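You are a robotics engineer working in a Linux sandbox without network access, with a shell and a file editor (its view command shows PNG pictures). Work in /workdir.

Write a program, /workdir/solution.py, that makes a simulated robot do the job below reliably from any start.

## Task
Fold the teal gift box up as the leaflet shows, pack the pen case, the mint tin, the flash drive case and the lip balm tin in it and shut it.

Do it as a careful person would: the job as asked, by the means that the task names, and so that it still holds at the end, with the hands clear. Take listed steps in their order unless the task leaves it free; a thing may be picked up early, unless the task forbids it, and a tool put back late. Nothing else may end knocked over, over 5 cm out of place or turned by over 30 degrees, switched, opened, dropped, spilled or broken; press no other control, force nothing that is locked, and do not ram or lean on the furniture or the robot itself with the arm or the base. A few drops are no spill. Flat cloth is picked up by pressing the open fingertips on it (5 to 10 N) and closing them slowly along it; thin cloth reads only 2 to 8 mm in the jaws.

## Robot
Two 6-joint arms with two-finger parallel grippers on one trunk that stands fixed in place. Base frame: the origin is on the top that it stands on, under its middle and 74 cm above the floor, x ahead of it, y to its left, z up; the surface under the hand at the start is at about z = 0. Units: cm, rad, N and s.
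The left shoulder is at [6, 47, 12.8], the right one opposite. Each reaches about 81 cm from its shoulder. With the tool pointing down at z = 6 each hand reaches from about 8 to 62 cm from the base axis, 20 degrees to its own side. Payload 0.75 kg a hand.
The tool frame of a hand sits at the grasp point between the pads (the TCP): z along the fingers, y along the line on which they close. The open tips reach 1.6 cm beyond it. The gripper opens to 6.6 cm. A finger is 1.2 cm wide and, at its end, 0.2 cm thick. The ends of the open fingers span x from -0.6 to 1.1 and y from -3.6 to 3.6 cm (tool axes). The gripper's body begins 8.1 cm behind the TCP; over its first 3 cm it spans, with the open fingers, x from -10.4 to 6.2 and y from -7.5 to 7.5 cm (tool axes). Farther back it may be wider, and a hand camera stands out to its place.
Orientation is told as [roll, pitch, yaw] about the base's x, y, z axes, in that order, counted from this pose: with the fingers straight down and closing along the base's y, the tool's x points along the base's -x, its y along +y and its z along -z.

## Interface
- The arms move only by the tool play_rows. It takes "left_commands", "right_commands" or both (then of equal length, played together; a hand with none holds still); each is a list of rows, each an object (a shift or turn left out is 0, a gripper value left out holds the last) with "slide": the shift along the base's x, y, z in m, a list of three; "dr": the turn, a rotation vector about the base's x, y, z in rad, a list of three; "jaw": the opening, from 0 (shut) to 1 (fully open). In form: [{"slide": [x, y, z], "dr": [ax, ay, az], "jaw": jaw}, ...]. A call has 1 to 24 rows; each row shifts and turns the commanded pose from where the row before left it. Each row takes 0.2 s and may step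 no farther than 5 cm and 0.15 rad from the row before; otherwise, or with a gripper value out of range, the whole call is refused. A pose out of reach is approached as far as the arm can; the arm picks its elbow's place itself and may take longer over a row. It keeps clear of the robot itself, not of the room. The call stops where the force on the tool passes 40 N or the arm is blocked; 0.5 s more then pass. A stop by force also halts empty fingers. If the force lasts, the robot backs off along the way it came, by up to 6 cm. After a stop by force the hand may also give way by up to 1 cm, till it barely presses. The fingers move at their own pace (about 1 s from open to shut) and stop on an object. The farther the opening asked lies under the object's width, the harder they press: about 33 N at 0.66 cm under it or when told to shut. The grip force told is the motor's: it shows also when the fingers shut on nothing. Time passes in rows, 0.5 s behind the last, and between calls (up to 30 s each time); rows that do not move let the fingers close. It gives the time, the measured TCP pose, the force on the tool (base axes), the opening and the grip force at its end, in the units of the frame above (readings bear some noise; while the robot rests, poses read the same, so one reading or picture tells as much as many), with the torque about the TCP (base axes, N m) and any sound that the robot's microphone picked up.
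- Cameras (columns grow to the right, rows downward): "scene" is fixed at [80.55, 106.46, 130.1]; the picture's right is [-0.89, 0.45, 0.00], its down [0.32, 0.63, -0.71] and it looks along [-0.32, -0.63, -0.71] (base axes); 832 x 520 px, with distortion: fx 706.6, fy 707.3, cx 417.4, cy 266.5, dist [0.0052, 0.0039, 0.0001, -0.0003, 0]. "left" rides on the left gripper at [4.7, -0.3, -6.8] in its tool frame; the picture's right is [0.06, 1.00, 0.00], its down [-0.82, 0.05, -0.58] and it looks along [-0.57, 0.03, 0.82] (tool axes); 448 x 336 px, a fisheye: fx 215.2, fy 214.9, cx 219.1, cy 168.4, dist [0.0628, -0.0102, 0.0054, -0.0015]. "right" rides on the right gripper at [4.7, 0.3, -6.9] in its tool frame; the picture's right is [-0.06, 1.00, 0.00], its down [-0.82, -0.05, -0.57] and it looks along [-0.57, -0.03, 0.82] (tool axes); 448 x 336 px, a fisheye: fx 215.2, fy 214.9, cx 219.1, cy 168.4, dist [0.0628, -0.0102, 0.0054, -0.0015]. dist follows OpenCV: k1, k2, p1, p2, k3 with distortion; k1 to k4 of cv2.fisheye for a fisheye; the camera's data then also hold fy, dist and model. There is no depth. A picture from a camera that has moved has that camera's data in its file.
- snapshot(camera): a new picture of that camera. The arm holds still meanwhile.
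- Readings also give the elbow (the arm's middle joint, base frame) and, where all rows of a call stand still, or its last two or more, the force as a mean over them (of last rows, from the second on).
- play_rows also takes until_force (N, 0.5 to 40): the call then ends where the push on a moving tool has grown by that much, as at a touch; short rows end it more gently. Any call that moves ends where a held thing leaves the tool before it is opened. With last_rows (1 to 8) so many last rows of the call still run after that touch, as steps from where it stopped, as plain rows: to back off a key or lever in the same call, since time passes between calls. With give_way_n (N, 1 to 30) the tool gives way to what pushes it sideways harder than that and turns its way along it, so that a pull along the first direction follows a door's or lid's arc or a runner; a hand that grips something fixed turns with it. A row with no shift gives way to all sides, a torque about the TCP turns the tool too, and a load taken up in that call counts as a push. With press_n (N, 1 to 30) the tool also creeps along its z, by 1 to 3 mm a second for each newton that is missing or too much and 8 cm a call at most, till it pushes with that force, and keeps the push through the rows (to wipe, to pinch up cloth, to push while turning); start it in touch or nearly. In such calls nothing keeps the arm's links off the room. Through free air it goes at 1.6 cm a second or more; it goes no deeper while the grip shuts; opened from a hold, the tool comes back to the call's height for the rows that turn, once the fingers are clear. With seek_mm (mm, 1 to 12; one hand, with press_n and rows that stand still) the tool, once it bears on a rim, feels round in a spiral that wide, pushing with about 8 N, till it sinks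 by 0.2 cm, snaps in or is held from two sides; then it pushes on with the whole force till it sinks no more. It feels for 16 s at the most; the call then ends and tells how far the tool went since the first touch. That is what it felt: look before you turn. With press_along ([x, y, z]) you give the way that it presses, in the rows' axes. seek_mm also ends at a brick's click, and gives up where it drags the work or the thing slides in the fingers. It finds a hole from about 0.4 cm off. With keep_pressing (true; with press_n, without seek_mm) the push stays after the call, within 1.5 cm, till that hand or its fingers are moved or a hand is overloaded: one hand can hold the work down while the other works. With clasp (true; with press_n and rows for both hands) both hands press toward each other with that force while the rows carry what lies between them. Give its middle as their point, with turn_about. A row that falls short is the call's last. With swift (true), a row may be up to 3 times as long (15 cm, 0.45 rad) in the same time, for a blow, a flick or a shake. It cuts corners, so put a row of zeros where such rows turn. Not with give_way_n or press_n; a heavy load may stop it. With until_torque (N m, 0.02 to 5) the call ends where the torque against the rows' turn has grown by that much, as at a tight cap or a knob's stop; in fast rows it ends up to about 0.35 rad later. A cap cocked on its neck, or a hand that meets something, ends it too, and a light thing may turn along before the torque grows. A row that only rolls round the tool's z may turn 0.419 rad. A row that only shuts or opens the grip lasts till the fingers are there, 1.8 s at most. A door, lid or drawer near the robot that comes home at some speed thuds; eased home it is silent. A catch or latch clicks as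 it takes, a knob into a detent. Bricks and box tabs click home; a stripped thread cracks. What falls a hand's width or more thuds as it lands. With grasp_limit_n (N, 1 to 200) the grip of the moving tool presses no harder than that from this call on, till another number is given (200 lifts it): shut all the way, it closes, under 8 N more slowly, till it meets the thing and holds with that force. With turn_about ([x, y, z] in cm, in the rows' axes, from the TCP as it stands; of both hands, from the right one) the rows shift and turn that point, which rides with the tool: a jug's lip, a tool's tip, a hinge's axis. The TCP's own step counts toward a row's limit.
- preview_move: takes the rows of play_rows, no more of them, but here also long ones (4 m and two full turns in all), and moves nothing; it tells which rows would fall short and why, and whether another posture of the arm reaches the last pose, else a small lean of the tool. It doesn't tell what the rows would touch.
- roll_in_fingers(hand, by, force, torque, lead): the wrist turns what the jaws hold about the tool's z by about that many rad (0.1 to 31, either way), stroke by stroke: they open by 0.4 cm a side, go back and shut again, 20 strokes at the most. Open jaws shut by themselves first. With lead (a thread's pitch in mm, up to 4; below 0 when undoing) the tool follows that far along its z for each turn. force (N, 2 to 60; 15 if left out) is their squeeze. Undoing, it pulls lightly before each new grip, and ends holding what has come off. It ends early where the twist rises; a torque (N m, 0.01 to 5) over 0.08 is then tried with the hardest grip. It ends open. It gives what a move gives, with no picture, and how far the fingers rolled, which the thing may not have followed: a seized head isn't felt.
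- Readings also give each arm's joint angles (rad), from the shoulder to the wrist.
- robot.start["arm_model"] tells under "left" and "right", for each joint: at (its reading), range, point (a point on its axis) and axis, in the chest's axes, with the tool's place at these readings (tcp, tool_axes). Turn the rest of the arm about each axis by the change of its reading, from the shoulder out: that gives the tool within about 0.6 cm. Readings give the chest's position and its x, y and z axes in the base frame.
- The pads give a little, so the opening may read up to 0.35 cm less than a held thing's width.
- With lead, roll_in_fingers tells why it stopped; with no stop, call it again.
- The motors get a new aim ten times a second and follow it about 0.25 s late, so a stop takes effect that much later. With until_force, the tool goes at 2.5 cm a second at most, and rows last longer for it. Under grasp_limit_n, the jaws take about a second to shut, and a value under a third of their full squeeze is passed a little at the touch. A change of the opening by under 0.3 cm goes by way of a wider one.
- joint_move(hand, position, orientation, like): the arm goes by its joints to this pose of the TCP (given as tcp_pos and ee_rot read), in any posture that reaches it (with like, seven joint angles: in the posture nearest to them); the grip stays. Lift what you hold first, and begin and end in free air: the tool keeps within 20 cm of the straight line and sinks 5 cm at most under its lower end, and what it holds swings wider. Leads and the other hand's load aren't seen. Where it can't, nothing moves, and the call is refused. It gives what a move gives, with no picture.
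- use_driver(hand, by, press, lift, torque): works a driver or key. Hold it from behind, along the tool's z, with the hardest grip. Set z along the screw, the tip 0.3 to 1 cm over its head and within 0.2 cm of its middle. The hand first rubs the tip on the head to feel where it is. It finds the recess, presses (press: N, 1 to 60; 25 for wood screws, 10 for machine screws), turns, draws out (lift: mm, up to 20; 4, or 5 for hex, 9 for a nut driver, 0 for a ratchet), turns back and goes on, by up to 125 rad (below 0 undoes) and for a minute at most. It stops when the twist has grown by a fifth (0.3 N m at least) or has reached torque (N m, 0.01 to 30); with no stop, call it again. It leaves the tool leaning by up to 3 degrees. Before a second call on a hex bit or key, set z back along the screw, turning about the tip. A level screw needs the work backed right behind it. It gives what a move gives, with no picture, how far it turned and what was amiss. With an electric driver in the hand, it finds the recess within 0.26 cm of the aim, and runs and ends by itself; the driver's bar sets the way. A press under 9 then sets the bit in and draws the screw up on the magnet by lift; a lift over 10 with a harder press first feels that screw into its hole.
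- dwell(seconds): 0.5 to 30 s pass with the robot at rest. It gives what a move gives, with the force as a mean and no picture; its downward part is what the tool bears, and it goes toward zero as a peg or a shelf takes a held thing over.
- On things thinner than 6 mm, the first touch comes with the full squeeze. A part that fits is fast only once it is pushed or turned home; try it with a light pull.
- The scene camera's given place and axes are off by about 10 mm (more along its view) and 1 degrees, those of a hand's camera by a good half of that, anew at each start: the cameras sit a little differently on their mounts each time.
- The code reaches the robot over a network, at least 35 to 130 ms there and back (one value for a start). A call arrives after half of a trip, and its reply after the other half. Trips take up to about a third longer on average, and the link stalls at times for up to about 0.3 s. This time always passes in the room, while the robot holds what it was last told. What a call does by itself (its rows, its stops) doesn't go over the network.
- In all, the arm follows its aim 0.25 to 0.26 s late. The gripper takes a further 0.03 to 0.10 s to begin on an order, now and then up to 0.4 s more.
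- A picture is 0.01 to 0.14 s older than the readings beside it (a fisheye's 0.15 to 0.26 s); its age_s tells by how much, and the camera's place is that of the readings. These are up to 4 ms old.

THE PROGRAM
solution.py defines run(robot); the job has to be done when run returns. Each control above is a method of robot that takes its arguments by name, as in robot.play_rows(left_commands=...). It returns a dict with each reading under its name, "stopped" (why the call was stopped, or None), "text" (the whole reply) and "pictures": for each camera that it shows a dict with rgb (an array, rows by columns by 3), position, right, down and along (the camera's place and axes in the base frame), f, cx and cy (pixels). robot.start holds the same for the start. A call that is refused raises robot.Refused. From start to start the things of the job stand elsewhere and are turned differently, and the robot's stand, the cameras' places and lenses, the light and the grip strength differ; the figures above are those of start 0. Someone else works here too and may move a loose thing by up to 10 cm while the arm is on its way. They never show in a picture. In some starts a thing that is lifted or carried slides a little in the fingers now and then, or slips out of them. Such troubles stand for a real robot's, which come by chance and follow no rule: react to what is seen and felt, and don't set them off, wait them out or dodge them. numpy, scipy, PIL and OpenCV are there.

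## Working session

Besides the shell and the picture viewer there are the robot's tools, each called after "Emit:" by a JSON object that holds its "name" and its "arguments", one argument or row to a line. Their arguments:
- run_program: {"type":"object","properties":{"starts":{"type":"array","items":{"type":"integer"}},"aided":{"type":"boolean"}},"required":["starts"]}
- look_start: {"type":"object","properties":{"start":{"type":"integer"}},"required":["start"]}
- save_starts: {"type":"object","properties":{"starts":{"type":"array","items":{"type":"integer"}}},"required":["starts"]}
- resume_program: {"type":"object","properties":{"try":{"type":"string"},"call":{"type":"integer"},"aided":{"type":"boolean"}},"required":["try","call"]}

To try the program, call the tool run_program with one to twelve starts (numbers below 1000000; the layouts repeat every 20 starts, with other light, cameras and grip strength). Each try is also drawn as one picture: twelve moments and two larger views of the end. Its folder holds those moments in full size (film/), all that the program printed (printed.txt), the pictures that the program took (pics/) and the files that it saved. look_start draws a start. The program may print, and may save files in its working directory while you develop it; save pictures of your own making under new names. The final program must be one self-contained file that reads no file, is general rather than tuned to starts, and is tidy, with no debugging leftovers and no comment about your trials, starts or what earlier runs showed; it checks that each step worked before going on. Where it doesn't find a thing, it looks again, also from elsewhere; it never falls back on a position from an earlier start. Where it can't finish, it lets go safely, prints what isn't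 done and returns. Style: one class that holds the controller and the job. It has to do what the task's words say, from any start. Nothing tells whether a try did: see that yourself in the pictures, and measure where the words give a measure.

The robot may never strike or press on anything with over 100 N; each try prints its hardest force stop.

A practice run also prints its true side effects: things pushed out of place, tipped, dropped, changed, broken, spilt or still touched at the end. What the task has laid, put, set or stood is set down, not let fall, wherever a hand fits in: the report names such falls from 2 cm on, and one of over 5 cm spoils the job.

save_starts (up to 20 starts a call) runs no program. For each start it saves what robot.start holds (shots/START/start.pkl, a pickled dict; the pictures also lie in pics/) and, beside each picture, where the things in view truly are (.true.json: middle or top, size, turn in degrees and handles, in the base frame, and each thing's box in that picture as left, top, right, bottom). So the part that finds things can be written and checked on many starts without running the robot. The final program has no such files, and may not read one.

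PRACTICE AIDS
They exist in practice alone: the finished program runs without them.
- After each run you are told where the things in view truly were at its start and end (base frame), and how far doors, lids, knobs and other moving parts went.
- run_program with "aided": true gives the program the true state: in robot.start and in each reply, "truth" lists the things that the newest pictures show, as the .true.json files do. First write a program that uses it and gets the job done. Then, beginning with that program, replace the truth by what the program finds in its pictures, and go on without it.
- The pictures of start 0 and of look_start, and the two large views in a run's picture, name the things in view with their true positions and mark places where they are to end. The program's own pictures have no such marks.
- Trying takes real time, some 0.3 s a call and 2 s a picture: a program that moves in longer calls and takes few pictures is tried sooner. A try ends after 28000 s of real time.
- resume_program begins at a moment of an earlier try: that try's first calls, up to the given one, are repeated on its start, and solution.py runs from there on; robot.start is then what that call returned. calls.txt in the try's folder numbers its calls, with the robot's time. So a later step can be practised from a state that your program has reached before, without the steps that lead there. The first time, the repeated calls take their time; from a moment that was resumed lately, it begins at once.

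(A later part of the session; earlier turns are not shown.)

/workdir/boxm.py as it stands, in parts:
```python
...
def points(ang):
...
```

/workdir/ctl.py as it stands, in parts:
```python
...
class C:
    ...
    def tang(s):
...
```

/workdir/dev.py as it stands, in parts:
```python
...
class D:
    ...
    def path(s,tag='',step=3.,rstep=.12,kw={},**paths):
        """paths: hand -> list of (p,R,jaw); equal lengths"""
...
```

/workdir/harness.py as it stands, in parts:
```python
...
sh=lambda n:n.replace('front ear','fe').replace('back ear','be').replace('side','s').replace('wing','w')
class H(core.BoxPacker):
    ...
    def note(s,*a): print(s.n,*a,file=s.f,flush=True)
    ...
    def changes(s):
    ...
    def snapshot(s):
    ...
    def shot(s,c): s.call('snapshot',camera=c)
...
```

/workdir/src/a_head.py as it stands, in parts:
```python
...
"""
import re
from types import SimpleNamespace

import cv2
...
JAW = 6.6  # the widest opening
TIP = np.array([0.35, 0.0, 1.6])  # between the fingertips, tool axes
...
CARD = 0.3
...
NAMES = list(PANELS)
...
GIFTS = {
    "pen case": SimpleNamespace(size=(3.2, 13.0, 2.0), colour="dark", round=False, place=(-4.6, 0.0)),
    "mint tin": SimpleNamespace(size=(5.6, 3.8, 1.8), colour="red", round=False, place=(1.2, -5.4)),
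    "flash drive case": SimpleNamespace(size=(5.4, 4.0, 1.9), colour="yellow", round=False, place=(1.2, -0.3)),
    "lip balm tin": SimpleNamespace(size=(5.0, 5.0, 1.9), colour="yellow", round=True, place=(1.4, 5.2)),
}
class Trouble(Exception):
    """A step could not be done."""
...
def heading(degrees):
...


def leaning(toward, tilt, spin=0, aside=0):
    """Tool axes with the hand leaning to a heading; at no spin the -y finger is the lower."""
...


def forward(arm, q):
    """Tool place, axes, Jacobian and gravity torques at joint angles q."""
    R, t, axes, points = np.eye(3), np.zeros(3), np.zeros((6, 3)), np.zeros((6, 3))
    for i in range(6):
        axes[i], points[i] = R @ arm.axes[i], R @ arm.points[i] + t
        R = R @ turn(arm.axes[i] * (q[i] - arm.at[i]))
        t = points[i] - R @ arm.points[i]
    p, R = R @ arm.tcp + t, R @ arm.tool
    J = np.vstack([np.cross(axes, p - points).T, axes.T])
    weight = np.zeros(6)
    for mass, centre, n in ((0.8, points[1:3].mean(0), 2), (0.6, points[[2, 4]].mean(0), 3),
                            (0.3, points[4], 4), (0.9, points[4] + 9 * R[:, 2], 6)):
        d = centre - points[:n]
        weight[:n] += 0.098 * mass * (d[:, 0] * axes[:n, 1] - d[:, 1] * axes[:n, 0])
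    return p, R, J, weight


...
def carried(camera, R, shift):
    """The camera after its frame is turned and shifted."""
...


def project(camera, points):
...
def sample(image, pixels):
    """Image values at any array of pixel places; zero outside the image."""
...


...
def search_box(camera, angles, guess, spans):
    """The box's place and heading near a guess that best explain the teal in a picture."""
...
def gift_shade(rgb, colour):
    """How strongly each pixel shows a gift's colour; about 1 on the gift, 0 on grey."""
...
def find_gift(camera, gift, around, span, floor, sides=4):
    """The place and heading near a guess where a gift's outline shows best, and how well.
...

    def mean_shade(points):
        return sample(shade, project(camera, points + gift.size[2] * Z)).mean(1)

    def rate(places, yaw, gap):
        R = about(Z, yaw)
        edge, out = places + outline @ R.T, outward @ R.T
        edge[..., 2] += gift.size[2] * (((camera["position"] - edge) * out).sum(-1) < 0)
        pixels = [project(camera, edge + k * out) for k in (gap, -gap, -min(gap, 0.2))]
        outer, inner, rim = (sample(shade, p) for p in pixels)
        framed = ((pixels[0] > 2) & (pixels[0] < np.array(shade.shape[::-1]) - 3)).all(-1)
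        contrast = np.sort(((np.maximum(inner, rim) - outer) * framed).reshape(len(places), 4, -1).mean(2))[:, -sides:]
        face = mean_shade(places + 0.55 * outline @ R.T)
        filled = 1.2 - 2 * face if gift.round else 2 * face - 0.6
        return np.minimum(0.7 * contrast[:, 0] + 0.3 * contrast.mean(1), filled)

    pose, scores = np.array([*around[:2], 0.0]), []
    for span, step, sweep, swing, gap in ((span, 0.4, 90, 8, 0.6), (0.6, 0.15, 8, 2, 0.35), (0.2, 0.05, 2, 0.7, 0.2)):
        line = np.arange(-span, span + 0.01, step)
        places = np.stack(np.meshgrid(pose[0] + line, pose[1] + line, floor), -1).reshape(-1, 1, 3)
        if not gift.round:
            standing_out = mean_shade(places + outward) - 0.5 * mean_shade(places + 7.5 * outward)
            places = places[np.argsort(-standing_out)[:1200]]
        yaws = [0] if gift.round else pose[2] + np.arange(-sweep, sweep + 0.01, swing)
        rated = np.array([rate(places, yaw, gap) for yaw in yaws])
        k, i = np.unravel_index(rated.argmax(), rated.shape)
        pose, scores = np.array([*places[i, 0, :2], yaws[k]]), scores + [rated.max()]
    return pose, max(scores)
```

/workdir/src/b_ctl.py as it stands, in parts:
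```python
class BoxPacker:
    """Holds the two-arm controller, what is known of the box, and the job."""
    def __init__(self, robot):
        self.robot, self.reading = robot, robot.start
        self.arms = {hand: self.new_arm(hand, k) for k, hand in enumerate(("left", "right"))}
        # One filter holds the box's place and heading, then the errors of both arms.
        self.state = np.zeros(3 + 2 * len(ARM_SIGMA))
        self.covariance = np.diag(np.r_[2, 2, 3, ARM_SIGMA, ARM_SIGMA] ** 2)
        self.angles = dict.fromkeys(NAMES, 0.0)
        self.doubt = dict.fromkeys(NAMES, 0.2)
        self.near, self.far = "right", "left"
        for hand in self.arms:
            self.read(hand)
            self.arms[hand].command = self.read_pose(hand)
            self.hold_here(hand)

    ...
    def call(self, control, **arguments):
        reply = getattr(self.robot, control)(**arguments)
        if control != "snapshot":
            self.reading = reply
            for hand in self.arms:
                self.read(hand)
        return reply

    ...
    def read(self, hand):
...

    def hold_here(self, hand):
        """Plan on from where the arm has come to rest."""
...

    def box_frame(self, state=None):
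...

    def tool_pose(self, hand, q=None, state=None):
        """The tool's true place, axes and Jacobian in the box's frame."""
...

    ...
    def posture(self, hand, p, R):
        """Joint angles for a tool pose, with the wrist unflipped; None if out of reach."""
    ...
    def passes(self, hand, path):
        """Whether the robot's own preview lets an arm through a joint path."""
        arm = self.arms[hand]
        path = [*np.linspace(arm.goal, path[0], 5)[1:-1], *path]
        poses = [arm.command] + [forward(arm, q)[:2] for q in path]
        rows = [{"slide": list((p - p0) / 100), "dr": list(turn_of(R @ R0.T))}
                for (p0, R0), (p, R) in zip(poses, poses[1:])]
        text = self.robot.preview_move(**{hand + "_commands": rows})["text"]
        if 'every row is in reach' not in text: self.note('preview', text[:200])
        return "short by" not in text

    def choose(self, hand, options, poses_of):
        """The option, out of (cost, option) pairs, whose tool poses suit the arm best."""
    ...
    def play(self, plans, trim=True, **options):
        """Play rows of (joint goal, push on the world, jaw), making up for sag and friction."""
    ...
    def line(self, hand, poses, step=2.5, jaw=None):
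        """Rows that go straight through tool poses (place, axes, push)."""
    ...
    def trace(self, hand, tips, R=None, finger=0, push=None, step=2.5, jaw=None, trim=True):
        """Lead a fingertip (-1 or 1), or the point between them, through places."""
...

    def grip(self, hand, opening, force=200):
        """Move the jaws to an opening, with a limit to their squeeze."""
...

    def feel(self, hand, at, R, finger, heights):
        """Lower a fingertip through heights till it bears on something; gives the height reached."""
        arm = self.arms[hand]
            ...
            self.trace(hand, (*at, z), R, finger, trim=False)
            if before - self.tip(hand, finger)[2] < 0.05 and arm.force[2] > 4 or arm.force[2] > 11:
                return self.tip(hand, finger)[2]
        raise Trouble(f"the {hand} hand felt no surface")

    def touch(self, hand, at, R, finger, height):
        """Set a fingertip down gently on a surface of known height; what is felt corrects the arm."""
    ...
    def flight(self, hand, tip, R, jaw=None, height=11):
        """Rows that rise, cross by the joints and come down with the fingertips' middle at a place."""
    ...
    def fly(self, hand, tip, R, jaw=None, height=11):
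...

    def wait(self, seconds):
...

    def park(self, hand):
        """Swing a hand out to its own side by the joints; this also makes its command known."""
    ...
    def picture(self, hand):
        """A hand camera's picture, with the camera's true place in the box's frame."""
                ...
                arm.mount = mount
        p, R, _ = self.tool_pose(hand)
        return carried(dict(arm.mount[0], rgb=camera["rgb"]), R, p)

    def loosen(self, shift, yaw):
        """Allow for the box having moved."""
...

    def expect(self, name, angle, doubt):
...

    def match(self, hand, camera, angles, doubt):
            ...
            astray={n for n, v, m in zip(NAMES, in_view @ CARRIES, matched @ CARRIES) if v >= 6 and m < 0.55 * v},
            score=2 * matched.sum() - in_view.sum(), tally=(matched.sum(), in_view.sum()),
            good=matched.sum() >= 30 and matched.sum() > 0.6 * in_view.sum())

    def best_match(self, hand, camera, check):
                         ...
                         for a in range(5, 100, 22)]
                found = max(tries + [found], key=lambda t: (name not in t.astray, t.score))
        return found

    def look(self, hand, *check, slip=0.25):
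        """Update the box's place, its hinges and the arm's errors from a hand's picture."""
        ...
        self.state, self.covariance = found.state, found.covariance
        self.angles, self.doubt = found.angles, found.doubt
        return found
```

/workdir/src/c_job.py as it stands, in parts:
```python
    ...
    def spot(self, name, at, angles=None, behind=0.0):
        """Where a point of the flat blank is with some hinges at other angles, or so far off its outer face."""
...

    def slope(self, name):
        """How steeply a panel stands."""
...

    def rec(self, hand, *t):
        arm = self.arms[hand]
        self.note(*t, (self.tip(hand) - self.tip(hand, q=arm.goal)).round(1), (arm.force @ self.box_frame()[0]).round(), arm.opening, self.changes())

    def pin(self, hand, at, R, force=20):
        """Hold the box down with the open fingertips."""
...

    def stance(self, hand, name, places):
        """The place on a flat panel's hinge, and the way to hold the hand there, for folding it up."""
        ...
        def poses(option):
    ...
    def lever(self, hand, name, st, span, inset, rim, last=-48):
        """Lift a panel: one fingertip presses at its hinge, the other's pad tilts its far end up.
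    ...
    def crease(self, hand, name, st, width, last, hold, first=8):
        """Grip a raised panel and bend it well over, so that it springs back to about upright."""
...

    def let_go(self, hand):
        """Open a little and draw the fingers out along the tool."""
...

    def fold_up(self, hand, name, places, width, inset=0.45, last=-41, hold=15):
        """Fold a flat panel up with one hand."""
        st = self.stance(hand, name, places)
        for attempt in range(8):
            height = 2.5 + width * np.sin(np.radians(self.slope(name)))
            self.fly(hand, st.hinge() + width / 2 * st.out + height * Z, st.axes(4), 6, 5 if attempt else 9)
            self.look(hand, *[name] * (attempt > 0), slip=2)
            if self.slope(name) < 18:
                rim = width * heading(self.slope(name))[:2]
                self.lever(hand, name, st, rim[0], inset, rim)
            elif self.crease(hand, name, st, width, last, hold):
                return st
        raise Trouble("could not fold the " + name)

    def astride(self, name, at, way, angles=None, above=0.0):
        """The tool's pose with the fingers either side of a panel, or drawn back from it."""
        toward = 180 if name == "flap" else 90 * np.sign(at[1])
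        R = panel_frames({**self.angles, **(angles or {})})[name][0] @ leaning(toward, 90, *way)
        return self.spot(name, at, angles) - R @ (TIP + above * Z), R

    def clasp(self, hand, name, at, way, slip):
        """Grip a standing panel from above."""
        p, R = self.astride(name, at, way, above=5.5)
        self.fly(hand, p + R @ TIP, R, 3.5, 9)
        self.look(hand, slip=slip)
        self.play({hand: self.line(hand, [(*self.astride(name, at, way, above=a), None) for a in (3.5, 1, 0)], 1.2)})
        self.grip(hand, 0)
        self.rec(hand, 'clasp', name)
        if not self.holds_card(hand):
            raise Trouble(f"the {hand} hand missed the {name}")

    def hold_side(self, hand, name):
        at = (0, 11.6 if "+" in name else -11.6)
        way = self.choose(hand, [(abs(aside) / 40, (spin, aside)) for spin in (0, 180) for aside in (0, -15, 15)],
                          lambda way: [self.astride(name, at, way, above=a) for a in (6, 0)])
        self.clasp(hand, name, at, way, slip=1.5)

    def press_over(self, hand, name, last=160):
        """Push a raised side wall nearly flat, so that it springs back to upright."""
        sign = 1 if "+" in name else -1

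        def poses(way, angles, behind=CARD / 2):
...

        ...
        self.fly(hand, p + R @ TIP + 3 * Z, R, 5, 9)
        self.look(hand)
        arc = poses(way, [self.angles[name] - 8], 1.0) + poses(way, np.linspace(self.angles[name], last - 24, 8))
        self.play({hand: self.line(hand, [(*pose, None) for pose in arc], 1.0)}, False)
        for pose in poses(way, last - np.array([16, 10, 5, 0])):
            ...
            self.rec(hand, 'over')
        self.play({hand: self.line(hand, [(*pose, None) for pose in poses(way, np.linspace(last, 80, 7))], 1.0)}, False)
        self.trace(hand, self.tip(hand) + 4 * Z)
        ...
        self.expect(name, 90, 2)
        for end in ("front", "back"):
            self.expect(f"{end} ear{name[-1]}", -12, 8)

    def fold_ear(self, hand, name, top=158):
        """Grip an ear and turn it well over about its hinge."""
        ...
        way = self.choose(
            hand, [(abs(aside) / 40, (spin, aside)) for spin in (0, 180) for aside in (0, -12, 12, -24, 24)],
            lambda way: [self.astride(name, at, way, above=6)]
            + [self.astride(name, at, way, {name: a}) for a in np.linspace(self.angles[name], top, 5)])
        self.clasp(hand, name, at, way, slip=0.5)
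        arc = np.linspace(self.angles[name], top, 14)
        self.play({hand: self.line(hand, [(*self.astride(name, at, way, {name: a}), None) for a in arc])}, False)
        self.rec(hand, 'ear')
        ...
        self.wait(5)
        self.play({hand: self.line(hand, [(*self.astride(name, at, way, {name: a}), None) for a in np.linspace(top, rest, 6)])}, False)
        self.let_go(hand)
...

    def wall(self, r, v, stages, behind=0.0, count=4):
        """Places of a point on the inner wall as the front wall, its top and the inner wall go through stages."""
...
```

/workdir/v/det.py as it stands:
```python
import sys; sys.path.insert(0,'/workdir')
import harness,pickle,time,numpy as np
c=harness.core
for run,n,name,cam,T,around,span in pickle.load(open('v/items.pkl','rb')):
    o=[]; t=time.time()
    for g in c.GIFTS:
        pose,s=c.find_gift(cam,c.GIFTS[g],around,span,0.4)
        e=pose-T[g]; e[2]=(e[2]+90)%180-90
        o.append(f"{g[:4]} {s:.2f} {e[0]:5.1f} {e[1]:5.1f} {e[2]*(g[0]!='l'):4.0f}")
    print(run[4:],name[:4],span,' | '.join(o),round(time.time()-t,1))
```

```bash
cd /workdir; mkdir -p old; cp -r src old/src_059; python3 - <<'E'
import re
s=open('src/a_head.py').read()
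s=s.replace("return np.minimum(0.7 * contrast[:, 0] + 0.3 * contrast.mean(1), filled)",
 "weakest = (2.5 if gift.round else 0.8) * contrast[:, 0] + 0.1 * contrast.mean(1)\n        return np.min([weakest, contrast.mean(1), filled], 0)")
open('src/a_head.py','w').write(s)
s=open('src/b_ctl.py').read()
s=s.replace('''        self.near, self.far = "right", "left"
''','''        self.near, self.far = "right", "left"  # the hands on the box's -v and +v sides
        self.first_place = self.held = None
        self.clicks = 0
''')
s=s.replace('''        reply = getattr(self.robot, control)(**arguments)
''','''        try:
            reply = getattr(self.robot, control)(**arguments)
        except self.robot.Refused as refusal:
            raise Trouble(f"{control} was refused: {refusal}") from None
        self.clicks += reply["text"].count("click")
''')
s=s.replace('''            if before - self.tip(hand, finger)[2] < 0.05 and arm.force[2] > 4 or arm.force[2] > 11:
                return self.tip(hand, finger)[2]
''','''            now = self.tip(hand, finger)[2]
            if arm.force[2] > 11 or before - now < 0.05 and now - z > (0.1 if arm.force[2] > 4 else 0.7):
                return now
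''')
s=s.replace("score=2 * matched.sum() - in_view.sum()","score=3 * matched.sum() - in_view.sum()")
s=s.replace('''                found = max(tries + [found], key=lambda t: (name not in t.astray, t.score))
''','''                other = max(tries, key=lambda t: t.score)
                if name not in other.astray and other.score > found.score + (3 if name in check else 10):
                    found = other
''')
s=s.replace('''        self.angles, self.doubt = found.angles, found.doubt
        return found''','''        self.angles, self.doubt = found.angles, found.doubt
        return camera''')
s=s.replace("""        if 'every row is in reach' not in text: self.note('preview', text[:200])\n""","""        self.note('preview', text[:200]) if 'every row is in reach' not in text else 0\n""")
open('src/b_ctl.py','w').write(s)

s=open('src/c_job.py').read()
s=s[:s.index('    def wall(self')].rstrip()+'\n'
s=s.replace('''    def rec(self, hand, *t):
        arm = self.arms[hand]
        self.note(*t, (self.tip(hand) - self.tip(hand, q=arm.goal)).round(1), (arm.force @ self.box_frame()[0]).round(), arm.opening, self.changes())

''','')
a=s.index('    def fold_up('); b=s.index('    def astride(')
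s=s[:a]+'''    def fold_up(self, hand, name, places, width, inset=0.45, last=-41, hold=15):
        """Fold a flat panel up with one hand; gives the stance that it took."""
        st, attempt = self.stance(hand, name, places), 0
        for attempt in range(12):
            height = 2.5 + width * np.sin(np.radians(self.slope(name)))
            self.fly(hand, st.hinge() + width / 2 * st.out + height * Z, st.axes(4), 6, 5 if attempt else 9)
            self.look(hand, *[name] * (attempt > 0), slip=2)
            if self.slope(name) > 0.5 * (90 - last):
                return st
            self.doubt[name] = 15
            if self.slope(name) < 18:
                rim = width * heading(self.slope(name))[:2]
                self.lever(hand, name, st, rim[0], inset, rim)
            elif self.crease(hand, name, st, width, last, hold):
                return st
        raise Trouble(f"the {name} does not come up")

    def spanning(self, hand, st, stages, push=None):
        """Rows that put the two fingertips at (outer, inner) places, stage by stage."""
        arm, plan = self.arms[hand], []
        start = arm.goal, arm.push
        for outer, inner in stages:
            gap = outer - inner
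            jaw, R = np.linalg.norm(gap), st.axes(-np.degrees(np.arctan2(gap[2], gap @ st.out)))
            plan += self.line(hand, [((outer + inner) / 2 - R @ TIP, R, push)], 0.6, jaw)
            arm.goal, arm.push = plan[-1][:2]
        arm.goal, arm.push = start
        return plan

    def flatten(self, hand, name, st, width, last=166):
        """Press a raised panel down onto its parent, so that it springs back to just past upright."""
        arm, radius = self.arms[hand], width - 0.9
        inner = st.hinge() - (width + 0.6) * st.out + (CARD + st.corner) * Z

        def outer(angle):
            c, s, _ = heading(angle)
            return st.hinge() + (radius * c + CARD / 2 * s) * st.out + (radius * s + CARD / 2 * (1 - c) + st.corner) * Z

        R = st.axes(-20)
        self.trace(hand, inner + 4.5 * Z, R, -st.outer, jaw=JAW)
        self.touch(hand, inner[:2], R, -st.outer, inner[2])
        inner[2] = self.tip(hand, -st.outer)[2]
        self.expect(name, 0.58 * last, 8)
        self.play({hand: [(arm.goal, -14 * Z, None)]})
        for angle in (80, 102, 122, 138, 152, last):
            self.play({hand: self.spanning(hand, st, [(outer(angle), inner)], -16 * Z)})
        self.rec(hand, 'flat')
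        self.wait(8)
        self.play({hand: self.spanning(hand, st, [(outer(a), inner) for a in (138, 102, 70)], -8 * Z)})
        self.trace(hand, self.tip(hand) + 5 * Z)

'''+s[b:]
s=s.replace("st, attempt = self.stance(hand, name, places), 0","st = self.stance(hand, name, places)")
s=s.replace('''        self.clasp(hand, name, at, way, slip=0.5)
        arc''','''        self.clasp(hand, name, at, way, slip=0.5)
        self.doubt[name] = 15
        arc''')
s=s.replace('''        self.look(hand)
        arc = poses''','''        self.look(hand)
        self.doubt[name] = 15
        arc = poses''')
s=s.replace('''        for end in ("front", "back"):
            self.expect(f"{end} ear{name[-1]}", -12, 8)
''','''        for ear in ("front ear" + name[-1], "back ear" + name[-1]):
            self.expect(ear, self.angles[ear] - 12, 8)
''')
s=s.replace('''    def let_go(self''','''    def sweep(self, hand, poses, step=2.5):
        """Go through tool poses with card in or against the fingers."""
        self.play({hand: self.line(hand, [(p, R, None) for p, R in poses], step)}, trim=False)

    def let_go(self''')
s=s.replace('''self.play({hand: self.line(hand, [(*pose, None) for pose in arc], 1.0)}, False)''','self.sweep(hand, arc, 1.0)')
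s=s.replace('''self.play({hand: self.line(hand, [(*pose, None) for pose in poses(way, np.linspace(last, 80, 7))], 1.0)}, False)''','self.sweep(hand, poses(way, np.linspace(last, 80, 7)), 1.0)')
s=s.replace('''        arc = np.linspace(self.angles[name], top, 14)
        self.play({hand: self.line(hand, [(*self.astride(name, at, way, {name: a}), None) for a in arc])}, False)''','''        self.sweep(hand, [self.astride(name, at, way, {name: a}) for a in np.linspace(self.angles[name], top, 14)])''')
s=s.replace('''self.play({hand: self.line(hand, [(*self.astride(name, at, way, {name: a}), None) for a in np.linspace(top, rest, 6)])}, False)''','self.sweep(hand, [self.astride(name, at, way, {name: a}) for a in np.linspace(top, rest, 6)])')
open('src/c_job.py','w').write(s)
E
cat > src/d_job.py <<'E'

    # ------------------------------------------------------------ folding

    def locate(self):
        """Find the box in the scene's picture, then measure it and the arms with the hands' cameras."""
        for hand in self.arms:
            self.park(hand)
        camera = self.call("snapshot", camera="scene")["pictures"]["scene"]
        guess, spans = (np.array([22, 0, 0]), (30, 180)) if self.first_place is None else (self.state[:3], (14, 32))
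        self.state[:3] = search_box(camera, self.angles, guess, spans)[1]
        self.loosen(2, 3)
        self.near, self.far = ("right", "left") if self.box_frame()[0][1, 1] > 0 else ("left", "right")
        near, far, unsure = self.near, self.far, [name for name in NAMES if self.doubt[name] > 5]
        views = [((0, -13, 14), leaning(-90, 15), (0, 13, 14), leaning(90, 25, 180), 14)]
        if self.first_place is None:
            views.append(((3, -11, 7), leaning(-90, 15, 70), (2, 14, 7), leaning(90, 25, 240), 8))
        for near_tip, near_axes, far_tip, far_axes, height in views:
            self.play({near: self.flight(near, near_tip, near_axes, JAW, height),
                       far: self.flight(far, far_tip, far_axes, JAW, height)})
            self.look(near, *unsure)
            self.look(far, *unsure)
        if self.first_place is None:
            self.first_place = self.state[:2].copy()

    def sides(self):
        self.park(self.far)
        for name, v in (("side-", -9.65), ("side+", 9.65)):
            if self.angles[name] < 65:
                self.fold_up(self.near, name, [(u, v) for u in (0, 3, -3)], 4.7)

    def ears(self, sign):
        """Set one side wall upright and turn its ears in, while the other hand holds the other wall."""
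        hand, holder, other = (self.far, self.near, "-") if sign == "+" else (self.near, self.far, "+")
        ears = ["back ear" + sign, "front ear" + sign]
        self.hold_side(holder, "side" + other)
        if self.angles["side" + sign] < 84:
            self.press_over(hand, "side" + sign)
        for top in (158, 162, 166):
            for ear in ears:
                if self.angles[ear] < 86:
                    self.fold_ear(hand, ear, top)
            self.fly(hand, (0, 9 if sign == "+" else -9, 10), leaning(90, 25, -90) if sign == "+" else leaning(-90, 15, -90), JAW, 10)
            self.look(hand, *ears)
            if min(self.angles[ear] for ear in ears) >= 86:
                return self.let_go(holder)
        raise Trouble("the ears do not stay turned in")

    def front(self):
        """Crease the inner wall, then lift the front wall off the table."""
        near = self.near
        self.park(self.far)
        if self.angles["inner"] < 65:
            self.fold_up(near, "inner", [(12.5, 0), (12.5, -1.5)], 4.45, 0.2)
        st = self.stance(near, "front", [(7.15, 0)])

        def rim():
            return self.spot("inner", (16.95, 0))[[0, 2]] - [7.15, 0]

        for attempt in range(8):
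            self.fly(near, st.hinge() + 3.3 * X + (rim()[1] + 2) * Z, st.axes(4), JAW, 9)
            self.look(near, *["front"] * (attempt > 0), slip=2)
            if self.angles["front"] > 20:
                return
            self.doubt["front"] = 15
            self.lever(near, "front", st, self.spot("top", (12.5, 0))[0] - 7, 0.2, rim())
        raise Trouble("the front wall does not come up")

    def slide(self, ahead, aside):
        """Draw the box over the table, to so far ahead of the robot and so far toward the near hand."""
        near, R = self.near, leaning(-90, 8, -90)
        place = np.array([ahead, aside * np.sign(self.arms[near].points[1, 1]), 0])
        self.park(self.far)
        self.fly(near, (0, 0, 9), R, JAW)
        for _ in range(4):
            self.look(near, slip=2)
            B, origin = self.box_frame()
            if np.linalg.norm(place - origin) < 1.5:
                return
            self.pin(near, (0, 0), R, force=10)
            self.trace(near, self.tip(near) + (place - origin) @ B, R, push=-10 * Z, step=1.0)
            self.state[:2] = place[:2]
            self.trace(near, self.tip(near) + 8 * Z, R)
        raise Trouble("the box does not follow the hand")

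    def roll(self):
        """Stand the front wall up, roll the inner wall over the ears and press its tabs into their slots."""
        near, far, clicks = self.near, self.far, self.clicks
        self.slide(max(30, self.first_place[0] + 4.5), 16)
        if self.angles["top"] < 70 or self.angles["front"] < 80:
            self.fly(near, (15, -10, 11), leaning(0, 15))
            self.fly(far, (-3, 3, 10), leaning(125, 31, -90), JAW)
            self.look(far)
            self.pin(far, (-3, 0.5), leaning(125, 31, -90))
            self.tuck_inner()
            self.trace(far, self.tip(far) + 8 * Z)
            self.press_tabs()
            self.hold_here(near)
            self.grip(near, 2.6)
            self.trace(near, self.tip(near) + 7 * Z)
            if self.clicks == clicks:
                for name, angle in (("front", 55), ("top", 40), ("inner", 80)):
                    self.expect(name, angle, 15)
                raise Trouble("the tabs did not click home")
        for name, angle in (("front", 89.5), ("top", 79), ("inner", 100), ("front ear+", 90), ("front ear-", 90)):
            self.expect(name, angle, 0.3)
        for name in ("side+", "side-"):
            self.expect(name, 90, 1)

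    def tuck_inner(self):
        """One finger lifts the front wall; the other then folds the inner wall down behind it."""
        near = self.near

        def pose(tip, tilt, way):
            R = leaning(0, tilt, *way)
            return tip - R @ (TIP + (1 if way[0] else -1) * JAW / 2 * Y), R

        def front(angle):
            return self.spot("front", (10.9, 0), {"front": angle}, 0.2)

        way = self.choose(near, ways(24), lambda way: [pose(np.array([13, 0, z]), 42, way) for z in (8, 1.4)]
                          + [pose(front(90) - z * Z, tilt, way) for tilt, z in ((42, 0), (20, 0), (0, 2))])
        st = SimpleNamespace(out=X, axes=lambda tilt: leaning(0, tilt, *way))
        p, R = pose(np.array([14, 0, 7]), 42, way)
        self.fly(near, p + R @ TIP, R, JAW)
        self.look(near)
        knee = self.spot("top", (12.5, 0))
        tips = [knee + (1.2, 0, 1), knee + (1.0, 0, -1), *map(front, np.linspace(self.angles["front"] + 5, 92, 7))]
        for name in ("front", "top", "inner"):
            self.doubt[name] = 15
        self.sweep(near, [pose(tip, 42, way) for tip in tips], 0.8)
        self.rec(near, 'up')
        for top, inner, tilt in ((0, 62, 42), (3, 85, 30), (6, 105, 16), (9, 122, 6), (14, 136, 0), (40, 126, 0), (75, 102, 0)):
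            tip = self.spot("inner", (16.1, 0), {"front": 90, "top": top, "inner": inner}, CARD / 2)
            outer = np.array([7.25, 0, tip[2] - (7.25 - tip[0]) * np.tan(np.radians(tilt))])
            self.play({near: self.spanning(near, st, [(outer, tip)], (-3, 0, -8 * (inner > 70)))}, trim=False)
        self.grip(near, 0)
        self.hold_here(near)
        self.play({near: [(self.arms[near].goal, -6 * Z, None)]})
        self.rec(near, 'pinched')
        if not 0.5 < self.arms[near].opening < 1.6:
            raise Trouble("the inner wall did not fold down behind the front wall")
        for name, angle in (("front", 90), ("top", 58), ("inner", 122)):
            self.expect(name, angle, 6)

    def press_tabs(self):
        """Press on the rolled wall's top while the near hand guides it loosely, until the tabs click."""
        far, at, clicks = self.far, np.array([6.6, 6.0, 0]), self.clicks
        lean = self.choose(far, [(tilt / 100 + cost, (90, tilt, *way)) for tilt in (20, 30, 40) for cost, way in ways(12)],
                           lambda lean: [upright(at + z * Z, leaning(*lean)) for z in (9, 5)])
        R = leaning(*lean)
        self.fly(far, at + 7.5 * Z, R, 5, 8)
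        self.look(far, slip=1)
        self.grip(self.near, 0.9, 8)
        self.trace(far, [at + z * Z for z in (6.2, 5.8, 5.5)], R, trim=False, step=0.5, jaw=0)
        for force in (10, 20, 28, 33, 38, 42):
            if self.clicks == clicks and np.linalg.norm(self.arms[far].force) < 32:
                self.trace(far, at + 5.3 * Z, R, push=-force * Z, trim=False)
                self.wait(3)
                self.rec(far, 'press', force)
        self.trace(far, at + (0, 2, 9), R)

    def wing(self, sign):
        name, v = "wing" + sign, 9.25 if sign == "+" else -9.25
        self.park(self.far)
        st = self.fold_up(self.near, name, [(u, v) for u in (-19.7, -18)], 3.65, hold=0.5)
        self.look(self.near, slip=2)
        for last in (166, 170, 174):
            if self.angles[name] < 90:
                self.flatten(self.near, name, st, 3.65, last)
                self.fly(self.near, st.hinge() - 4 * st.out + 9 * Z, st.axes(0), JAW, 8)
                self.look(self.near, name, slip=1)
        if self.angles[name] < 88:
            raise Trouble("a wing of the lid does not stay up")

    def flap(self):
        """The flap is bent only half over: its spring is what holds the lid shut."""
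        self.park(self.far)
        self.fold_up(self.near, "flap", [(-25.2, v) for v in (0, -2)], 3.8, last=-20, hold=6)

    def hold_rim(self):
        """Hold the box down by the top of its far side wall, out of the lid's way."""
        far, at = self.far, np.array([3.9, 8.7, 4.4])
        R = leaning(*self.choose(far, [(abs(tilt - 48) / 15, (90, tilt, -90)) for tilt in (36, 42, 48)],
                                 lambda lean: [upright(at + z * Z, leaning(*lean)) for z in (5, 0)]))
        self.fly(far, at + (0, -3, 6), R, JAW)
        self.look(far, slip=2)
        self.trace(far, [at + z * Z for z in (2, 1.2, 0.7, 0.2)], R, step=0.8, trim=False, jaw=4)
        self.hold_here(far)
        self.play({far: [(self.arms[far].goal, force * np.array([0, -0.2, -1]), None) for force in (8, 16)]})
        self.rec(far, 'rim', self.tip(far))
        if self.tip(far)[2] < 4:
            raise Trouble("the hand missed the box's rim")

    def raise_back(self):
        """Lift the lid by its flap until the back wall stands; it then rests half open."""
        near, far, at = self.near, self.far, (-26.6, 3)
        if self.angles["back"] > 30:
            return

        def arc(way, first, last, count):
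            return [self.astride("flap", at, way, {"back": a, "lid": min(8, a / 3)}) for a in np.linspace(first, last, count)]

        self.fly(near, (-22, -6, 12), leaning(-90, 10))
        self.hold_rim()
        way = self.choose(near, ways(30), lambda way: [self.astride("flap", at, way, above=6)] + arc(way, 0, 86, 5))
        R = self.astride("flap", at, way)[1]
        self.fly(near, (-19, 0, 10), R, JAW)
        self.look(near, slip=0.5)
        self.trace(near, self.spot("flap", at) + 5 * Z, R, jaw=3.5)
        self.take_hold(near, "flap", at, way)
        self.expect("back", self.angles["back"], 15)
        self.sweep(near, arc(way, self.angles["back"], 86, 16))
        self.rec(near, 'up')
        self.wait(5)
        self.sweep(near, arc(way, 86, 42, 7))
        self.let_go(near)
        self.expect("back", 42, 6)
        self.expect("lid", 0, 2)
        self.trace(far, self.tip(far) + (0, -3, 6))
        self.look(far, "back")
        if self.angles["back"] < 30:
            raise Trouble("the back wall did not come up")
        self.trace(near, self.tip(near) + (0, -14, 0))

    def stop_behind(self):
        """Set the far hand's shut fingers behind the back wall, to keep the box from sliding back."""
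        far, at = self.far, np.array([-7.85, 2.5, 3.0])
        R = leaning(*self.choose(
            far, [((150 - toward) / 100 + (38 - tilt) / 40, (toward, tilt, -90)) for toward in (120, 135, 150) for tilt in (30, 38)],
            lambda lean: [upright(at + shift, leaning(*lean)) for shift in (np.array([-3, 0, 4]), 0)]))
        self.trace(far, [self.tip(far) + (0, 0.3, 1.5), self.tip(far) + (0, 5, 5)], step=1)
        self.fly(far, (-10, 15, 10), R, JAW, 10)
        self.look(far, slip=1)
        self.trace(far, [at + (-3, 9, 6), at + (-3, 0, 3), at - X], R, jaw=0)
        self.trace(far, at, R, step=0.4)

    def shut(self):
        """One finger pushes the lid over from behind; the other tucks the flap in behind the front wall."""
        near, far, v = self.near, self.far, 1.5
        if self.is_shut():
            return
        self.hold_rim()

        def behind(back, lid):
            if back + lid < 90:
                return self.spot("lid", (-25.2, v), {"back": back, "lid": lid}) - (0.2, 0, 2.8)
            return self.spot("lid", (-22.4, v), {"back": back, "lid": lid}, 0.2)

        def pose(tip, tilt, way):
            R = leaning(0, tilt, *way)
            return tip - R @ (TIP - (1 if way[0] else -1) * JAW / 2 * Y), R

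        def pinch(lid, outer, push):
            self.play({near: self.spanning(near, st, [(outer, behind(90, lid))], push)}, trim=False)
            self.rec(near, lid)

        bent = min(self.angles["lid"], 52)
        tips = [behind(back, self.angles["lid"]) for back in np.linspace(self.angles["back"], 90, 7)]
        tips = [tips[0] - 1.5 * X, *tips, *(behind(90, lid) for lid in np.linspace(bent, 52, 6))]
        way = self.choose(near, ways(12), lambda way: [pose(tip, 0, way) for tip in tips[::3]]
                          + [pose(behind(90, 70), 25, way), pose(behind(90, 90), 0, way)])
        st = SimpleNamespace(out=X, axes=lambda tilt: leaning(0, tilt, *way))
        p, R = pose(tips[0], 0, way)
        self.fly(near, p + R @ TIP, R, JAW, 21)
        self.expect("back", 90, 0.5)
        self.expect("lid", 50, 6)
        self.sweep(near, [pose(tip, 0, way) for tip in tips], 1.2)
        self.rec(near, 'half')
        try:
            self.stop_behind()
            for lid, flap in ((58, 55), (60, 75), (62, 92), (65, 104)):
                pinch(lid, self.spot("flap", (-28.3, v), {"lid": lid, "flap": flap}, CARD / 2), ((55 - flap) / 12, 0, -3))
            for lid, u, z in ((69, 5.6, 6.5), (73, 5.5, 5.9), (76, 5.6, 5.9)):
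                pinch(lid, np.array([u, v, z]), (-4, 0, -4))
            for lid, u in ((79, 6.2), (83, 6.6), (87, 7.0), (90, 7.0)):
                if self.arms[near].force[2] < 20:
                    pinch(lid, np.array([u, v, 5.8]), -5 * Z)
            self.play({near: [(self.arms[near].goal, -12 * Z, None)]})
        finally:
            for name, angle in (("back", 70), ("lid", 50), ("flap", 70)):
                self.expect(name, angle, 15)
        self.trace(far, [self.tip(far) + (-2, 0, 2), self.tip(far) + (-3, 6, 7)])
        self.wait(5)
        self.trace(near, self.tip(near) + 8 * Z, step=0.6)
        self.wait(10)
        for name, angle, doubt in (("back", 90, 6), ("lid", 92, 8), ("flap", 88, 3)):
            self.expect(name, angle, doubt)
        self.fly(far, (0, 17, 9), leaning(90, 30, -90), JAW)
        self.look(far, "lid", slip=1)
        if not self.is_shut():
            self.expect("flap", 70, 15)
            raise Trouble("the lid did not stay shut")

    def is_shut(self):
        return self.angles["back"] > 85 and self.angles["lid"] > 86
E
cat > src/e_pack.py <<'E'

    # ------------------------------------------------------------ packing

    def see(self, name, around, span, camera=None, floor=0.4, sides=4):
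        """A gift's place and the heading of its grip line in the far hand's picture; None if it isn't seen."""
        camera = camera or self.picture(self.far)
        pose, score = find_gift(camera, GIFTS[name], around, span, floor, sides)
        self.seen(name, camera, around, span, floor, sides, pose, score)
        return pose if score > 0.3 else None

    def survey(self, name):
        """Look for a gift from one place after another."""
        far, (B, origin), R = self.far, self.box_frame(), leaning(90, 30, -90)
        side = np.sign(self.arms[far].points[1, 1])
        for x, y in ((24, 29), (26, 36), (32, 22), (18, 22), (30, 2), (38, 12), (36, 34)):
            tip = (np.array([x, side * y, 22]) - origin) @ B
            if self.posture(far, *upright(tip, R)) is not None:
                self.fly(far, tip, R, JAW)
                pose = self.see(name, tip[:2] - (0, 8), 26)
                if pose is not None:
                    return pose
        raise Trouble(f"the {name} is nowhere to be seen")

    def hover(self, name):
        """Bring the open hand over a gift, until the picture shows it right underneath; gives pose and lean."""
        far, gift, pose = self.far, GIFTS[name], None
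        for _ in range(6):
            pose = self.survey(name) if pose is None else pose
            lean = self.choose(
                far, [(abs(tilt - 24) / 10, (pose[2] + turned, tilt, -90)) for tilt in (24, 14)
                      for turned in (range(0, 360, 30) if gift.round else (90, 270))],
                lambda lean: [upright((*pose[:2], z), leaning(*lean)) for z in (8.5, 0.6)])
            self.fly(far, (*pose[:2], 8), leaning(*lean), JAW)
            before, pose = pose, self.see(name, pose[:2], 12)
            if pose is not None:
                turned = 0 if gift.round else (pose[2] - before[2] + 90) % 180 - 90
                if np.linalg.norm((pose - before)[:2]) < 1.5 and abs(turned) < 12:
                    return pose, (lean[0] + turned, *lean[1:])
        raise Trouble(f"the {name} is not to be made out from close by")

    def holds_gift(self):
        return self.held is not None and abs(self.arms[self.far].opening - GIFTS[self.held.name].size[0] + 0.1) < 0.5

    def pick(self, name):
        """Grip a gift just above what it lies on, and lift it."""
        far, (pose, lean) = self.far, self.hover(name)
        at, R = pose[:2], leaning(*lean)
        self.trace(far, (*at, 3.6), R, jaw=min(JAW, GIFTS[name].size[0] + 1.8))
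        self.trace(far, [(*at, z) for z in (3.0, 1.3)], R, step=0.7, trim=False)
        floor = self.feel(far, at, R, 0, np.arange(1.0, -1, -0.16))
        if floor > 1.6:
            raise Trouble(f"a finger came down on the {name}")
        self.trace(far, (*at, floor + 0.6), R)
        self.grip(far, 0)
        B, origin = self.box_frame()
        self.held = SimpleNamespace(name=name, tilt=lean[1], hang=self.tip(far)[2] - floor + 0.2,
                                    taken=(B @ self.tip(far) + origin, B @ R))
        self.rec(far, 'grip', round(floor, 2), round(self.held.hang, 2))
        if not self.holds_gift():
            raise Trouble(f"the fingers missed the {name}")
        self.trace(far, [(*at, z) for z in (2.5, 8.5)], R, step=1.5)

    def set_down(self, at, R):
        """Lower the held gift till it rests, with the fingertips near a place, and let go."""
        far = self.far
        floor = self.feel(far, at[:2], R, 0, at[2] + np.arange(0.9, -1.5, -0.18))
        self.rec(far, 'put', round(floor - at[2], 2))
        if floor > at[2] + 1.1:
            raise Trouble(f"the {self.held.name} came down on something")
        self.hold_here(far)
        self.grip(far, self.arms[far].opening + 0.7)
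        self.held = None
        self.trace(far, [(*at[:2], z) for z in (3, 9)], R, step=1.5)

    def put(self, name):
        """Lay the held gift in its place, allowing for how it sits in the fingers."""
        far, R, hang = self.far, leaning(90, self.held.tilt, -90), self.held.hang
        at = np.array([*GIFTS[name].place, CARD + hang])
        u = max(at[0], -3.4)
        self.fly(far, (u, 18, 8.5), R, None, 8.5)
        self.trace(far, (u, max(at[1], 0), 8.5), R)
        camera, tip = self.look(far, slip=2), self.tip(far)
        if not self.holds_gift():
            raise Trouble(f"the {name} slipped from the fingers")
        pose = self.see(name, tip[:2], 3, self.view(far, camera["rgb"]), tip[2] - hang, sides=3)
        self.trace(far, [(u, at[1], 8.5), (u, at[1], 7), (u, at[1], at[2] + 1.6), at + 1.2 * Z], R, step=1, trim=False)
        self.set_down(at, R)

    def in_place(self, name):
        """Whether the far hand's camera shows a gift lying where it belongs in the box."""
        far, gift = self.far, GIFTS[name]
        for shift in (0, 4):
            self.fly(far, (max(gift.place[0], -3.4), gift.place[1] + shift, 10), leaning(90, 24, -90), JAW, 10)
            pose = self.see(name, gift.place, 4, self.view(far, self.look(far, slip=1)["rgb"]), CARD, sides=3)
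            if pose is not None:
                turned = 0 if gift.round else (pose[2] + 90) % 180 - 90
                return (abs(pose[:2] - gift.place) + abs(np.radians(turned)) * np.array(gift.size[1::-1]) / 2).max() < 1.4
        return False

    def pack(self, name):
        if self.held is None:
            self.slide(29, 8) if np.linalg.norm(abs(self.state[:2]) - (29, 8)) > 4 else 0
            self.park(self.near)
            self.pick(name)
        self.put(name)
        if not self.in_place(name):
            raise Trouble(f"the {name} does not lie in its place")
E
cat > src/f_steps.py <<'E'

    # ------------------------------------------------------------ the job

    def steps(self):
        return [("find the blank", self.locate),
                ("fold up the sides", self.sides),
                ("turn in the far ears", lambda: self.ears("+")),
                ("turn in the near ears", lambda: self.ears("-")),
                ("raise the front wall", self.front),
                ("roll the front wall in", self.roll),
                ("fold the lid's near wing", lambda: self.wing("-")),
                ("fold the lid's far wing", lambda: self.wing("+")),
                ("fold the lid's flap", self.flap),
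                ("raise the back wall", self.raise_back),
                *((f"pack the {name}", lambda name=name: self.pack(name)) for name in GIFTS),
                ("shut the box", self.shut)]

    def withdraw(self):
        """Take both hands off the box and out to their sides; a held gift stays in the hand."""
        if not self.holds_gift():
            self.held = None
        for hand, arm in self.arms.items():
            self.hold_here(hand)
            with suppress(Trouble):
                if hand != self.far or self.held is None:
                    self.grip(hand, arm.opening + 1.2)
                self.trace(hand, self.tip(hand) - 4.5 * self.tool_pose(hand)[1][:, 2], step=1.2)
        for hand in self.arms:
            with suppress(Trouble):
                self.park(hand)

    def put_back(self):
        """Return a held gift to where it was taken from."""
        (B, origin), (tip, R) = self.box_frame(), self.held.taken
        at = (tip - origin) @ B
        self.fly(self.far, at + 1.5 * Z, B.T @ R)
        self.set_down(at, B.T @ R)

    def attempt(self, what, step):
        """Do a step; after trouble, draw back, look at the box afresh and try again."""
        for count in range(4):
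            try:
                if count and step != self.locate:
                    self.locate()
                step()
                return True
            except Trouble as trouble:
                print(f"Trying to {what}: {trouble}.")
                self.note('TROUBLE', trouble)
                self.withdraw()
        return False

    def work(self):
        left = self.steps()
        while left and self.attempt(*left[0]):
            left.pop(0)
        if self.holds_gift():
            with suppress(Trouble):
                self.put_back()
        self.withdraw()
        print("Not done: " + "; ".join(what for what, _ in left) + "." if left else "The box is folded, packed and shut.")


def run(robot):
    BoxPacker(robot).work()
E
python3 - <<'E'
s=open('/workdir/src/a_head.py').read()
s=s.replace("import re\n","import re\nfrom contextlib import suppress\n")
s=s.replace('''def forward(arm, q):''','''def ways(most):
    """Ways (spin, aside) to turn a hand about its work, each with its cost."""
    return [(abs(aside) / 40, (spin, aside)) for spin in (0, 180)
            for aside in np.linspace(-most, most, 3 if most < 20 else 5)]


def upright(tip, R):
    """The tool's pose that has the point between its fingertips at a place."""
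    return np.array(tip) - R @ TIP, R


def forward(arm, q):''').replace("upright(","tip_at(")
open('/workdir/src/a_head.py','w').write(s)
for f in('d_job','e_pack'):
    s=open(f'/workdir/src/{f}.py').read().replace("upright(","tip_at("); open(f'/workdir/src/{f}.py','w').write(s)
s=open('/workdir/src/b_ctl.py').read()
s=s.replace('''        p, R, _ = self.tool_pose(hand)
        return carried(dict(arm.mount[0], rgb=camera["rgb"]), R, p)
''','''        return self.view(hand, camera["rgb"])

    def view(self, hand, rgb):
        p, R, _ = self.tool_pose(hand)
        return carried(dict(self.arms[hand].mount[0], rgb=rgb), R, p)
''')
s=s.replace('''        return camera''','''        return self.view(hand, camera["rgb"])''')
open('/workdir/src/b_ctl.py','w').write(s)
s=open('/workdir/src/e_pack.py').read()
s=s.replace('self.view(far, camera["rgb"])','camera').replace('self.view(far, self.look(far, slip=1)["rgb"])','self.look(far, slip=1)')
open('/workdir/src/e_pack.py','w').write(s)
s=open('/workdir/src/c_job.py').read()
s=s.replace('''        self.look(hand, slip=slip)
        self.play(''','''        self.look(hand, slip=slip)
        self.take_hold(hand, name, at, way)

    def take_hold(self, hand, name, at, way):
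        self.play(''')
s=s.replace("[(abs(aside) / 40, (spin, aside)) for spin in (0, 180) for aside in (0, -15, 15)],\n                          lambda","ways(15), lambda")
s=s.replace("[(abs(aside) / 40, (spin, aside)) for spin in (0, 180) for aside in (0, -12, 12, -24, 24)],\n            lambda","ways(24), lambda")
open('/workdir/src/c_job.py','w').write(s)
s=open('/workdir/harness.py').read()
a=s.index('def go(')
s=s[:a]+'''    def rec(s,hand,*t):
        arm=s.arms[hand]; s.note(*t,(s.tip(hand)-s.tip(hand,q=arm.goal)).round(1),(arm.force@s.box_frame()[0]).round(),arm.opening,s.changes())
    def seen(s,name,cam,around,span,floor,sides,pose,score):
        B,o=s.box_frame(); t=s.titems.get(name); T=None
        if t: T=np.array([*((np.array(t['centre'])-o)@B)[:2],t['yaw']-s.state[2]+90*(name=='pen case')])
        s.pics.append((s.n,name,cam,T,around,span,floor,sides)); e=pose-T if t else np.zeros(3); e[2]=(e[2]+90)%180-90
        s.note('see',name[:4],round(float(score),2),pose.round(1),'err',e.round(1),'off',(pose[:2]-around).round(1) if span<5 else '')
    def attempt(s,what,step):
        k=KEYS[[w for w,_ in s.steps()].index(what)]
        if k==s.upto: raise StopIteration
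        if s.frm and k!=s.frm: return True
        s.frm=None; s.states[k]=s.snapshot(); s.note('=====',k,s.reading['clock']); return super().attempt(what,step)
KEYS='find_blank sides ears_far ears_near front roll wing_near wing_far flap raise_lid pen mint flash lip shut'.split()
def go(robot,frm=None,upto=None,prep=None):
    d=H(robot,frm); d.frm=frm and frm[1]; d.upto=upto
    for k,v in dict(clicks=0,held=None,first_place=d.state[:2].copy() if frm else None).items(): d.__dict__.setdefault(k,v)
    if prep: prep(d)
    try: d.work(); d.note('===== end',d.reading['clock'])
    except StopIteration: d.states[upto]=d.snapshot(); d.note('=====',upto,d.reading['clock'])
    finally:
        pickle.dump(d.states,open('states.pkl','wb')); pickle.dump(d.pics,open('pics.pkl','wb'))
    d.shot('scene'); d.note('final',{sh(k):round(v) for k,v in d.tang.items()})
'''
open('/workdir/harness.py','w').write(s)
E
python3 v/det.py; cat > solution.py <<'E'
import sys; sys.path.insert(0,'/workdir')
import harness
def run(robot): harness.go(robot, frm=('056_start0','shut'), prep=lambda d: setattr(d,'frm','pen'))
E
python3 -m pyflakes src/a_head.py 2>/dev/null | head
```

```text
start11 pen  26 pen  0.21  16.4  20.5  -52 | mint 0.02  -0.9   4.5   21 | flas 0.42   0.2   0.1    1 | lip  0.41   0.4   0.1    0 1.3
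start11 pen  12 pen  0.93   0.2  -0.1    0 | mint 0.21  -0.1  -0.4  -13 | flas 0.54   0.3  -0.0   -4 | lip  0.16  -7.9   3.5    0 0.9
start11 mint 26 pen  0.22  16.7  42.0  -43 | mint 0.02  -0.8   4.7   18 | flas 0.44   0.3   0.2   -2 | lip  0.42   0.4   0.1    0 1.3
start11 mint 12 pen  0.27   3.3   6.5  -77 | mint 0.77   0.2  -0.4   -1 | flas 0.28   0.7  -0.8  -33 | lip  0.28  -8.1   2.9    0 0.9
start16 pen  26 pen  0.50  -0.3   0.6   -0 | mint 0.72  -0.2   0.5   -0 | flas 0.73  -0.3   0.5    1 | lip  0.33  -0.4   0.3    0 1.3
start16 pen  12 pen  0.65  -0.3   0.5    0 | mint 0.64  -0.2   0.4   -1 | flas 0.10   0.8   1.6  -44 | lip  0.11   6.6   7.5    0 0.8
start16 mint 26 pen  0.15  13.7  47.3    0 | mint 0.74  -0.3   0.5    0 | flas 0.73  -0.4   0.5    2 | lip  0.34  -0.4   0.3    0 1.3
start16 mint 12 pen  0.26  -0.2  28.2   28 | mint 0.71  -0.0   0.5    1 | flas 0.49   0.3   0.6   -5 | lip  0.44   0.0   0.2    0 0.9
start2 pen  26 pen  0.72   0.2  -0.3   -0 | mint 0.80   0.2  -0.2    1 | flas 0.69  -0.0  -0.3    0 | lip  0.45  -0.1  -0.1   -0 1.3
start2 pen  12 pen  0.68   0.3   0.2   -0 | mint 0.71   0.3   0.3   -2 | flas 0.04   1.0   0.1   22 | lip  0.09  21.7  -2.7   -0 0.9
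start2 mint 26 pen  0.17  12.6  46.1   -2 | mint 0.80   0.2  -0.2    2 | flas 0.69  -0.0  -0.4   -0 | lip  0.46  -0.0  -0.2   -0 1.3
start2 mint 12 pen  0.23  -0.3  43.1   86 | mint 0.80   0.3  -0.1   -2 | flas 0.29  -0.4  -0.3  -12 | lip  0.48   0.0  -0.1   -0 0.9
start9 pen  26 pen  0.29  -0.0   0.0   -1 | mint 0.71  -0.3  -0.2   -1 | flas 0.81  -0.3  -0.2   -1 | lip  0.51  -0.3  -0.4   -0 1.3
start9 pen  12 pen  0.66  -0.2   0.2   -0 | mint 0.72  -0.1   0.1   -5 | flas 0.26  -0.2   0.4    9 | lip  0.12   1.3  11.4   -0 0.9
```

```bash
cd /workdir; python3 - <<'E'
s=open('src/a_head.py').read()
s=s.replace('''    def mean_shade(points):
        return sample(shade, project(camera, points + gift.size[2] * Z)).mean(1)
''','''    unlike_lid = shade + 0.5 * gift_shade(camera["rgb"], "dark") if gift.round else 1 - shade

    def mean_on_top(image, points):
        return sample(image, project(camera, points + gift.size[2] * Z)).mean(1)
''')
s=s.replace('''        face = mean_shade(places + 0.55 * outline @ R.T)
        filled = 1.2 - 2 * face if gift.round else 2 * face - 0.6
''','''        filled = (0.9 if gift.round else 1.4) - 2 * mean_on_top(unlike_lid, places + 0.55 * outline @ R.T)
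''')
s=s.replace("mean_shade(places + outward) - 0.5 * mean_shade(places + 7.5 * outward)","mean_on_top(shade, places + outward) - mean_on_top(shade, places + 7.5 * outward) / 2")
open('src/a_head.py','w').write(s)
s=open('src/e_pack.py').read()
s=s.replace("return pose if score > 0.3 else None","return pose if score > (0.22 if GIFTS[name].round else 0.33) else None")
s=s.replace("def survey(self, name):","def survey(self, name, first):")
s=s.replace("for x, y in ((24, 29), (26, 36), (32, 22), (18, 22), (30, 2), (38, 12), (36, 34)):","for x, y in np.roll([(24, 29), (26, 36), (32, 22), (18, 22), (30, 2), (38, 12), (36, 34)], -first, 0):")
s=s.replace("""        for _ in range(6):
            pose = self.survey(name) if""","""        for count in range(6):
            pose = self.survey(name, count) if""")
open('src/e_pack.py','w').write(s)
E
python3 v/det.py | cut -d'|' -f1,4; ls runs | tail -8; grep -n "^43[0-5]" runs/056_start0/calls.txt | cut -c1-150
```

```text
start11 pen  26 pen  0.21  16.4  20.5  -52 | lip  0.41   0.4   0.1    0 1.2
start11 pen  12 pen  0.93   0.2  -0.1    0 | lip  0.10 -11.6 -13.4    0 0.8
start11 mint 26 pen  0.22  16.7  42.0  -43 | lip  0.42   0.4   0.1    0 1.2
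start11 mint 12 pen  0.27   3.3   6.5  -77 | lip  0.10 -13.7 -12.3    0 0.8
start16 pen  26 pen  0.50  -0.3   0.6   -0 | lip  0.33  -0.4   0.3    0 1.2
start16 pen  12 pen  0.65  -0.3   0.5    0 | lip  0.09   6.0  10.5    0 0.9
start16 mint 26 pen  0.15  13.7  47.3    0 | lip  0.34  -0.4   0.3    0 1.3
start16 mint 12 pen  0.26  -0.2  28.2   28 | lip  0.44   0.0   0.2    0 0.9
start2 pen  26 pen  0.72   0.2  -0.3   -0 | lip  0.45  -0.1  -0.1   -0 1.2
start2 pen  12 pen  0.68   0.3   0.2   -0 | lip  0.09  21.7  -2.7   -0 0.8
start2 mint 26 pen  0.17  12.6  46.1   -2 | lip  0.46  -0.0  -0.2   -0 1.2
start2 mint 12 pen  0.23  -0.3  43.1   86 | lip  0.48   0.0  -0.1   -0 0.8
start9 pen  26 pen  0.29  -0.0   0.0   -1 | lip  0.51  -0.3  -0.4   -0 1.2
start9 pen  12 pen  0.66  -0.2   0.2   -0 | lip  0.09   1.2  11.8   -0 0.8
055_start0
056_start0
057_start0
058_start0
059_start11
059_start16
059_start2
059_start9
430:430 813.6 s play_rows
431:431 815.0 s play_rows
432:432 816.0 s dwell
433:433 816.0 s snapshot
434:434 816.2 s preview_move
435:435 817.5 s play_rows
```

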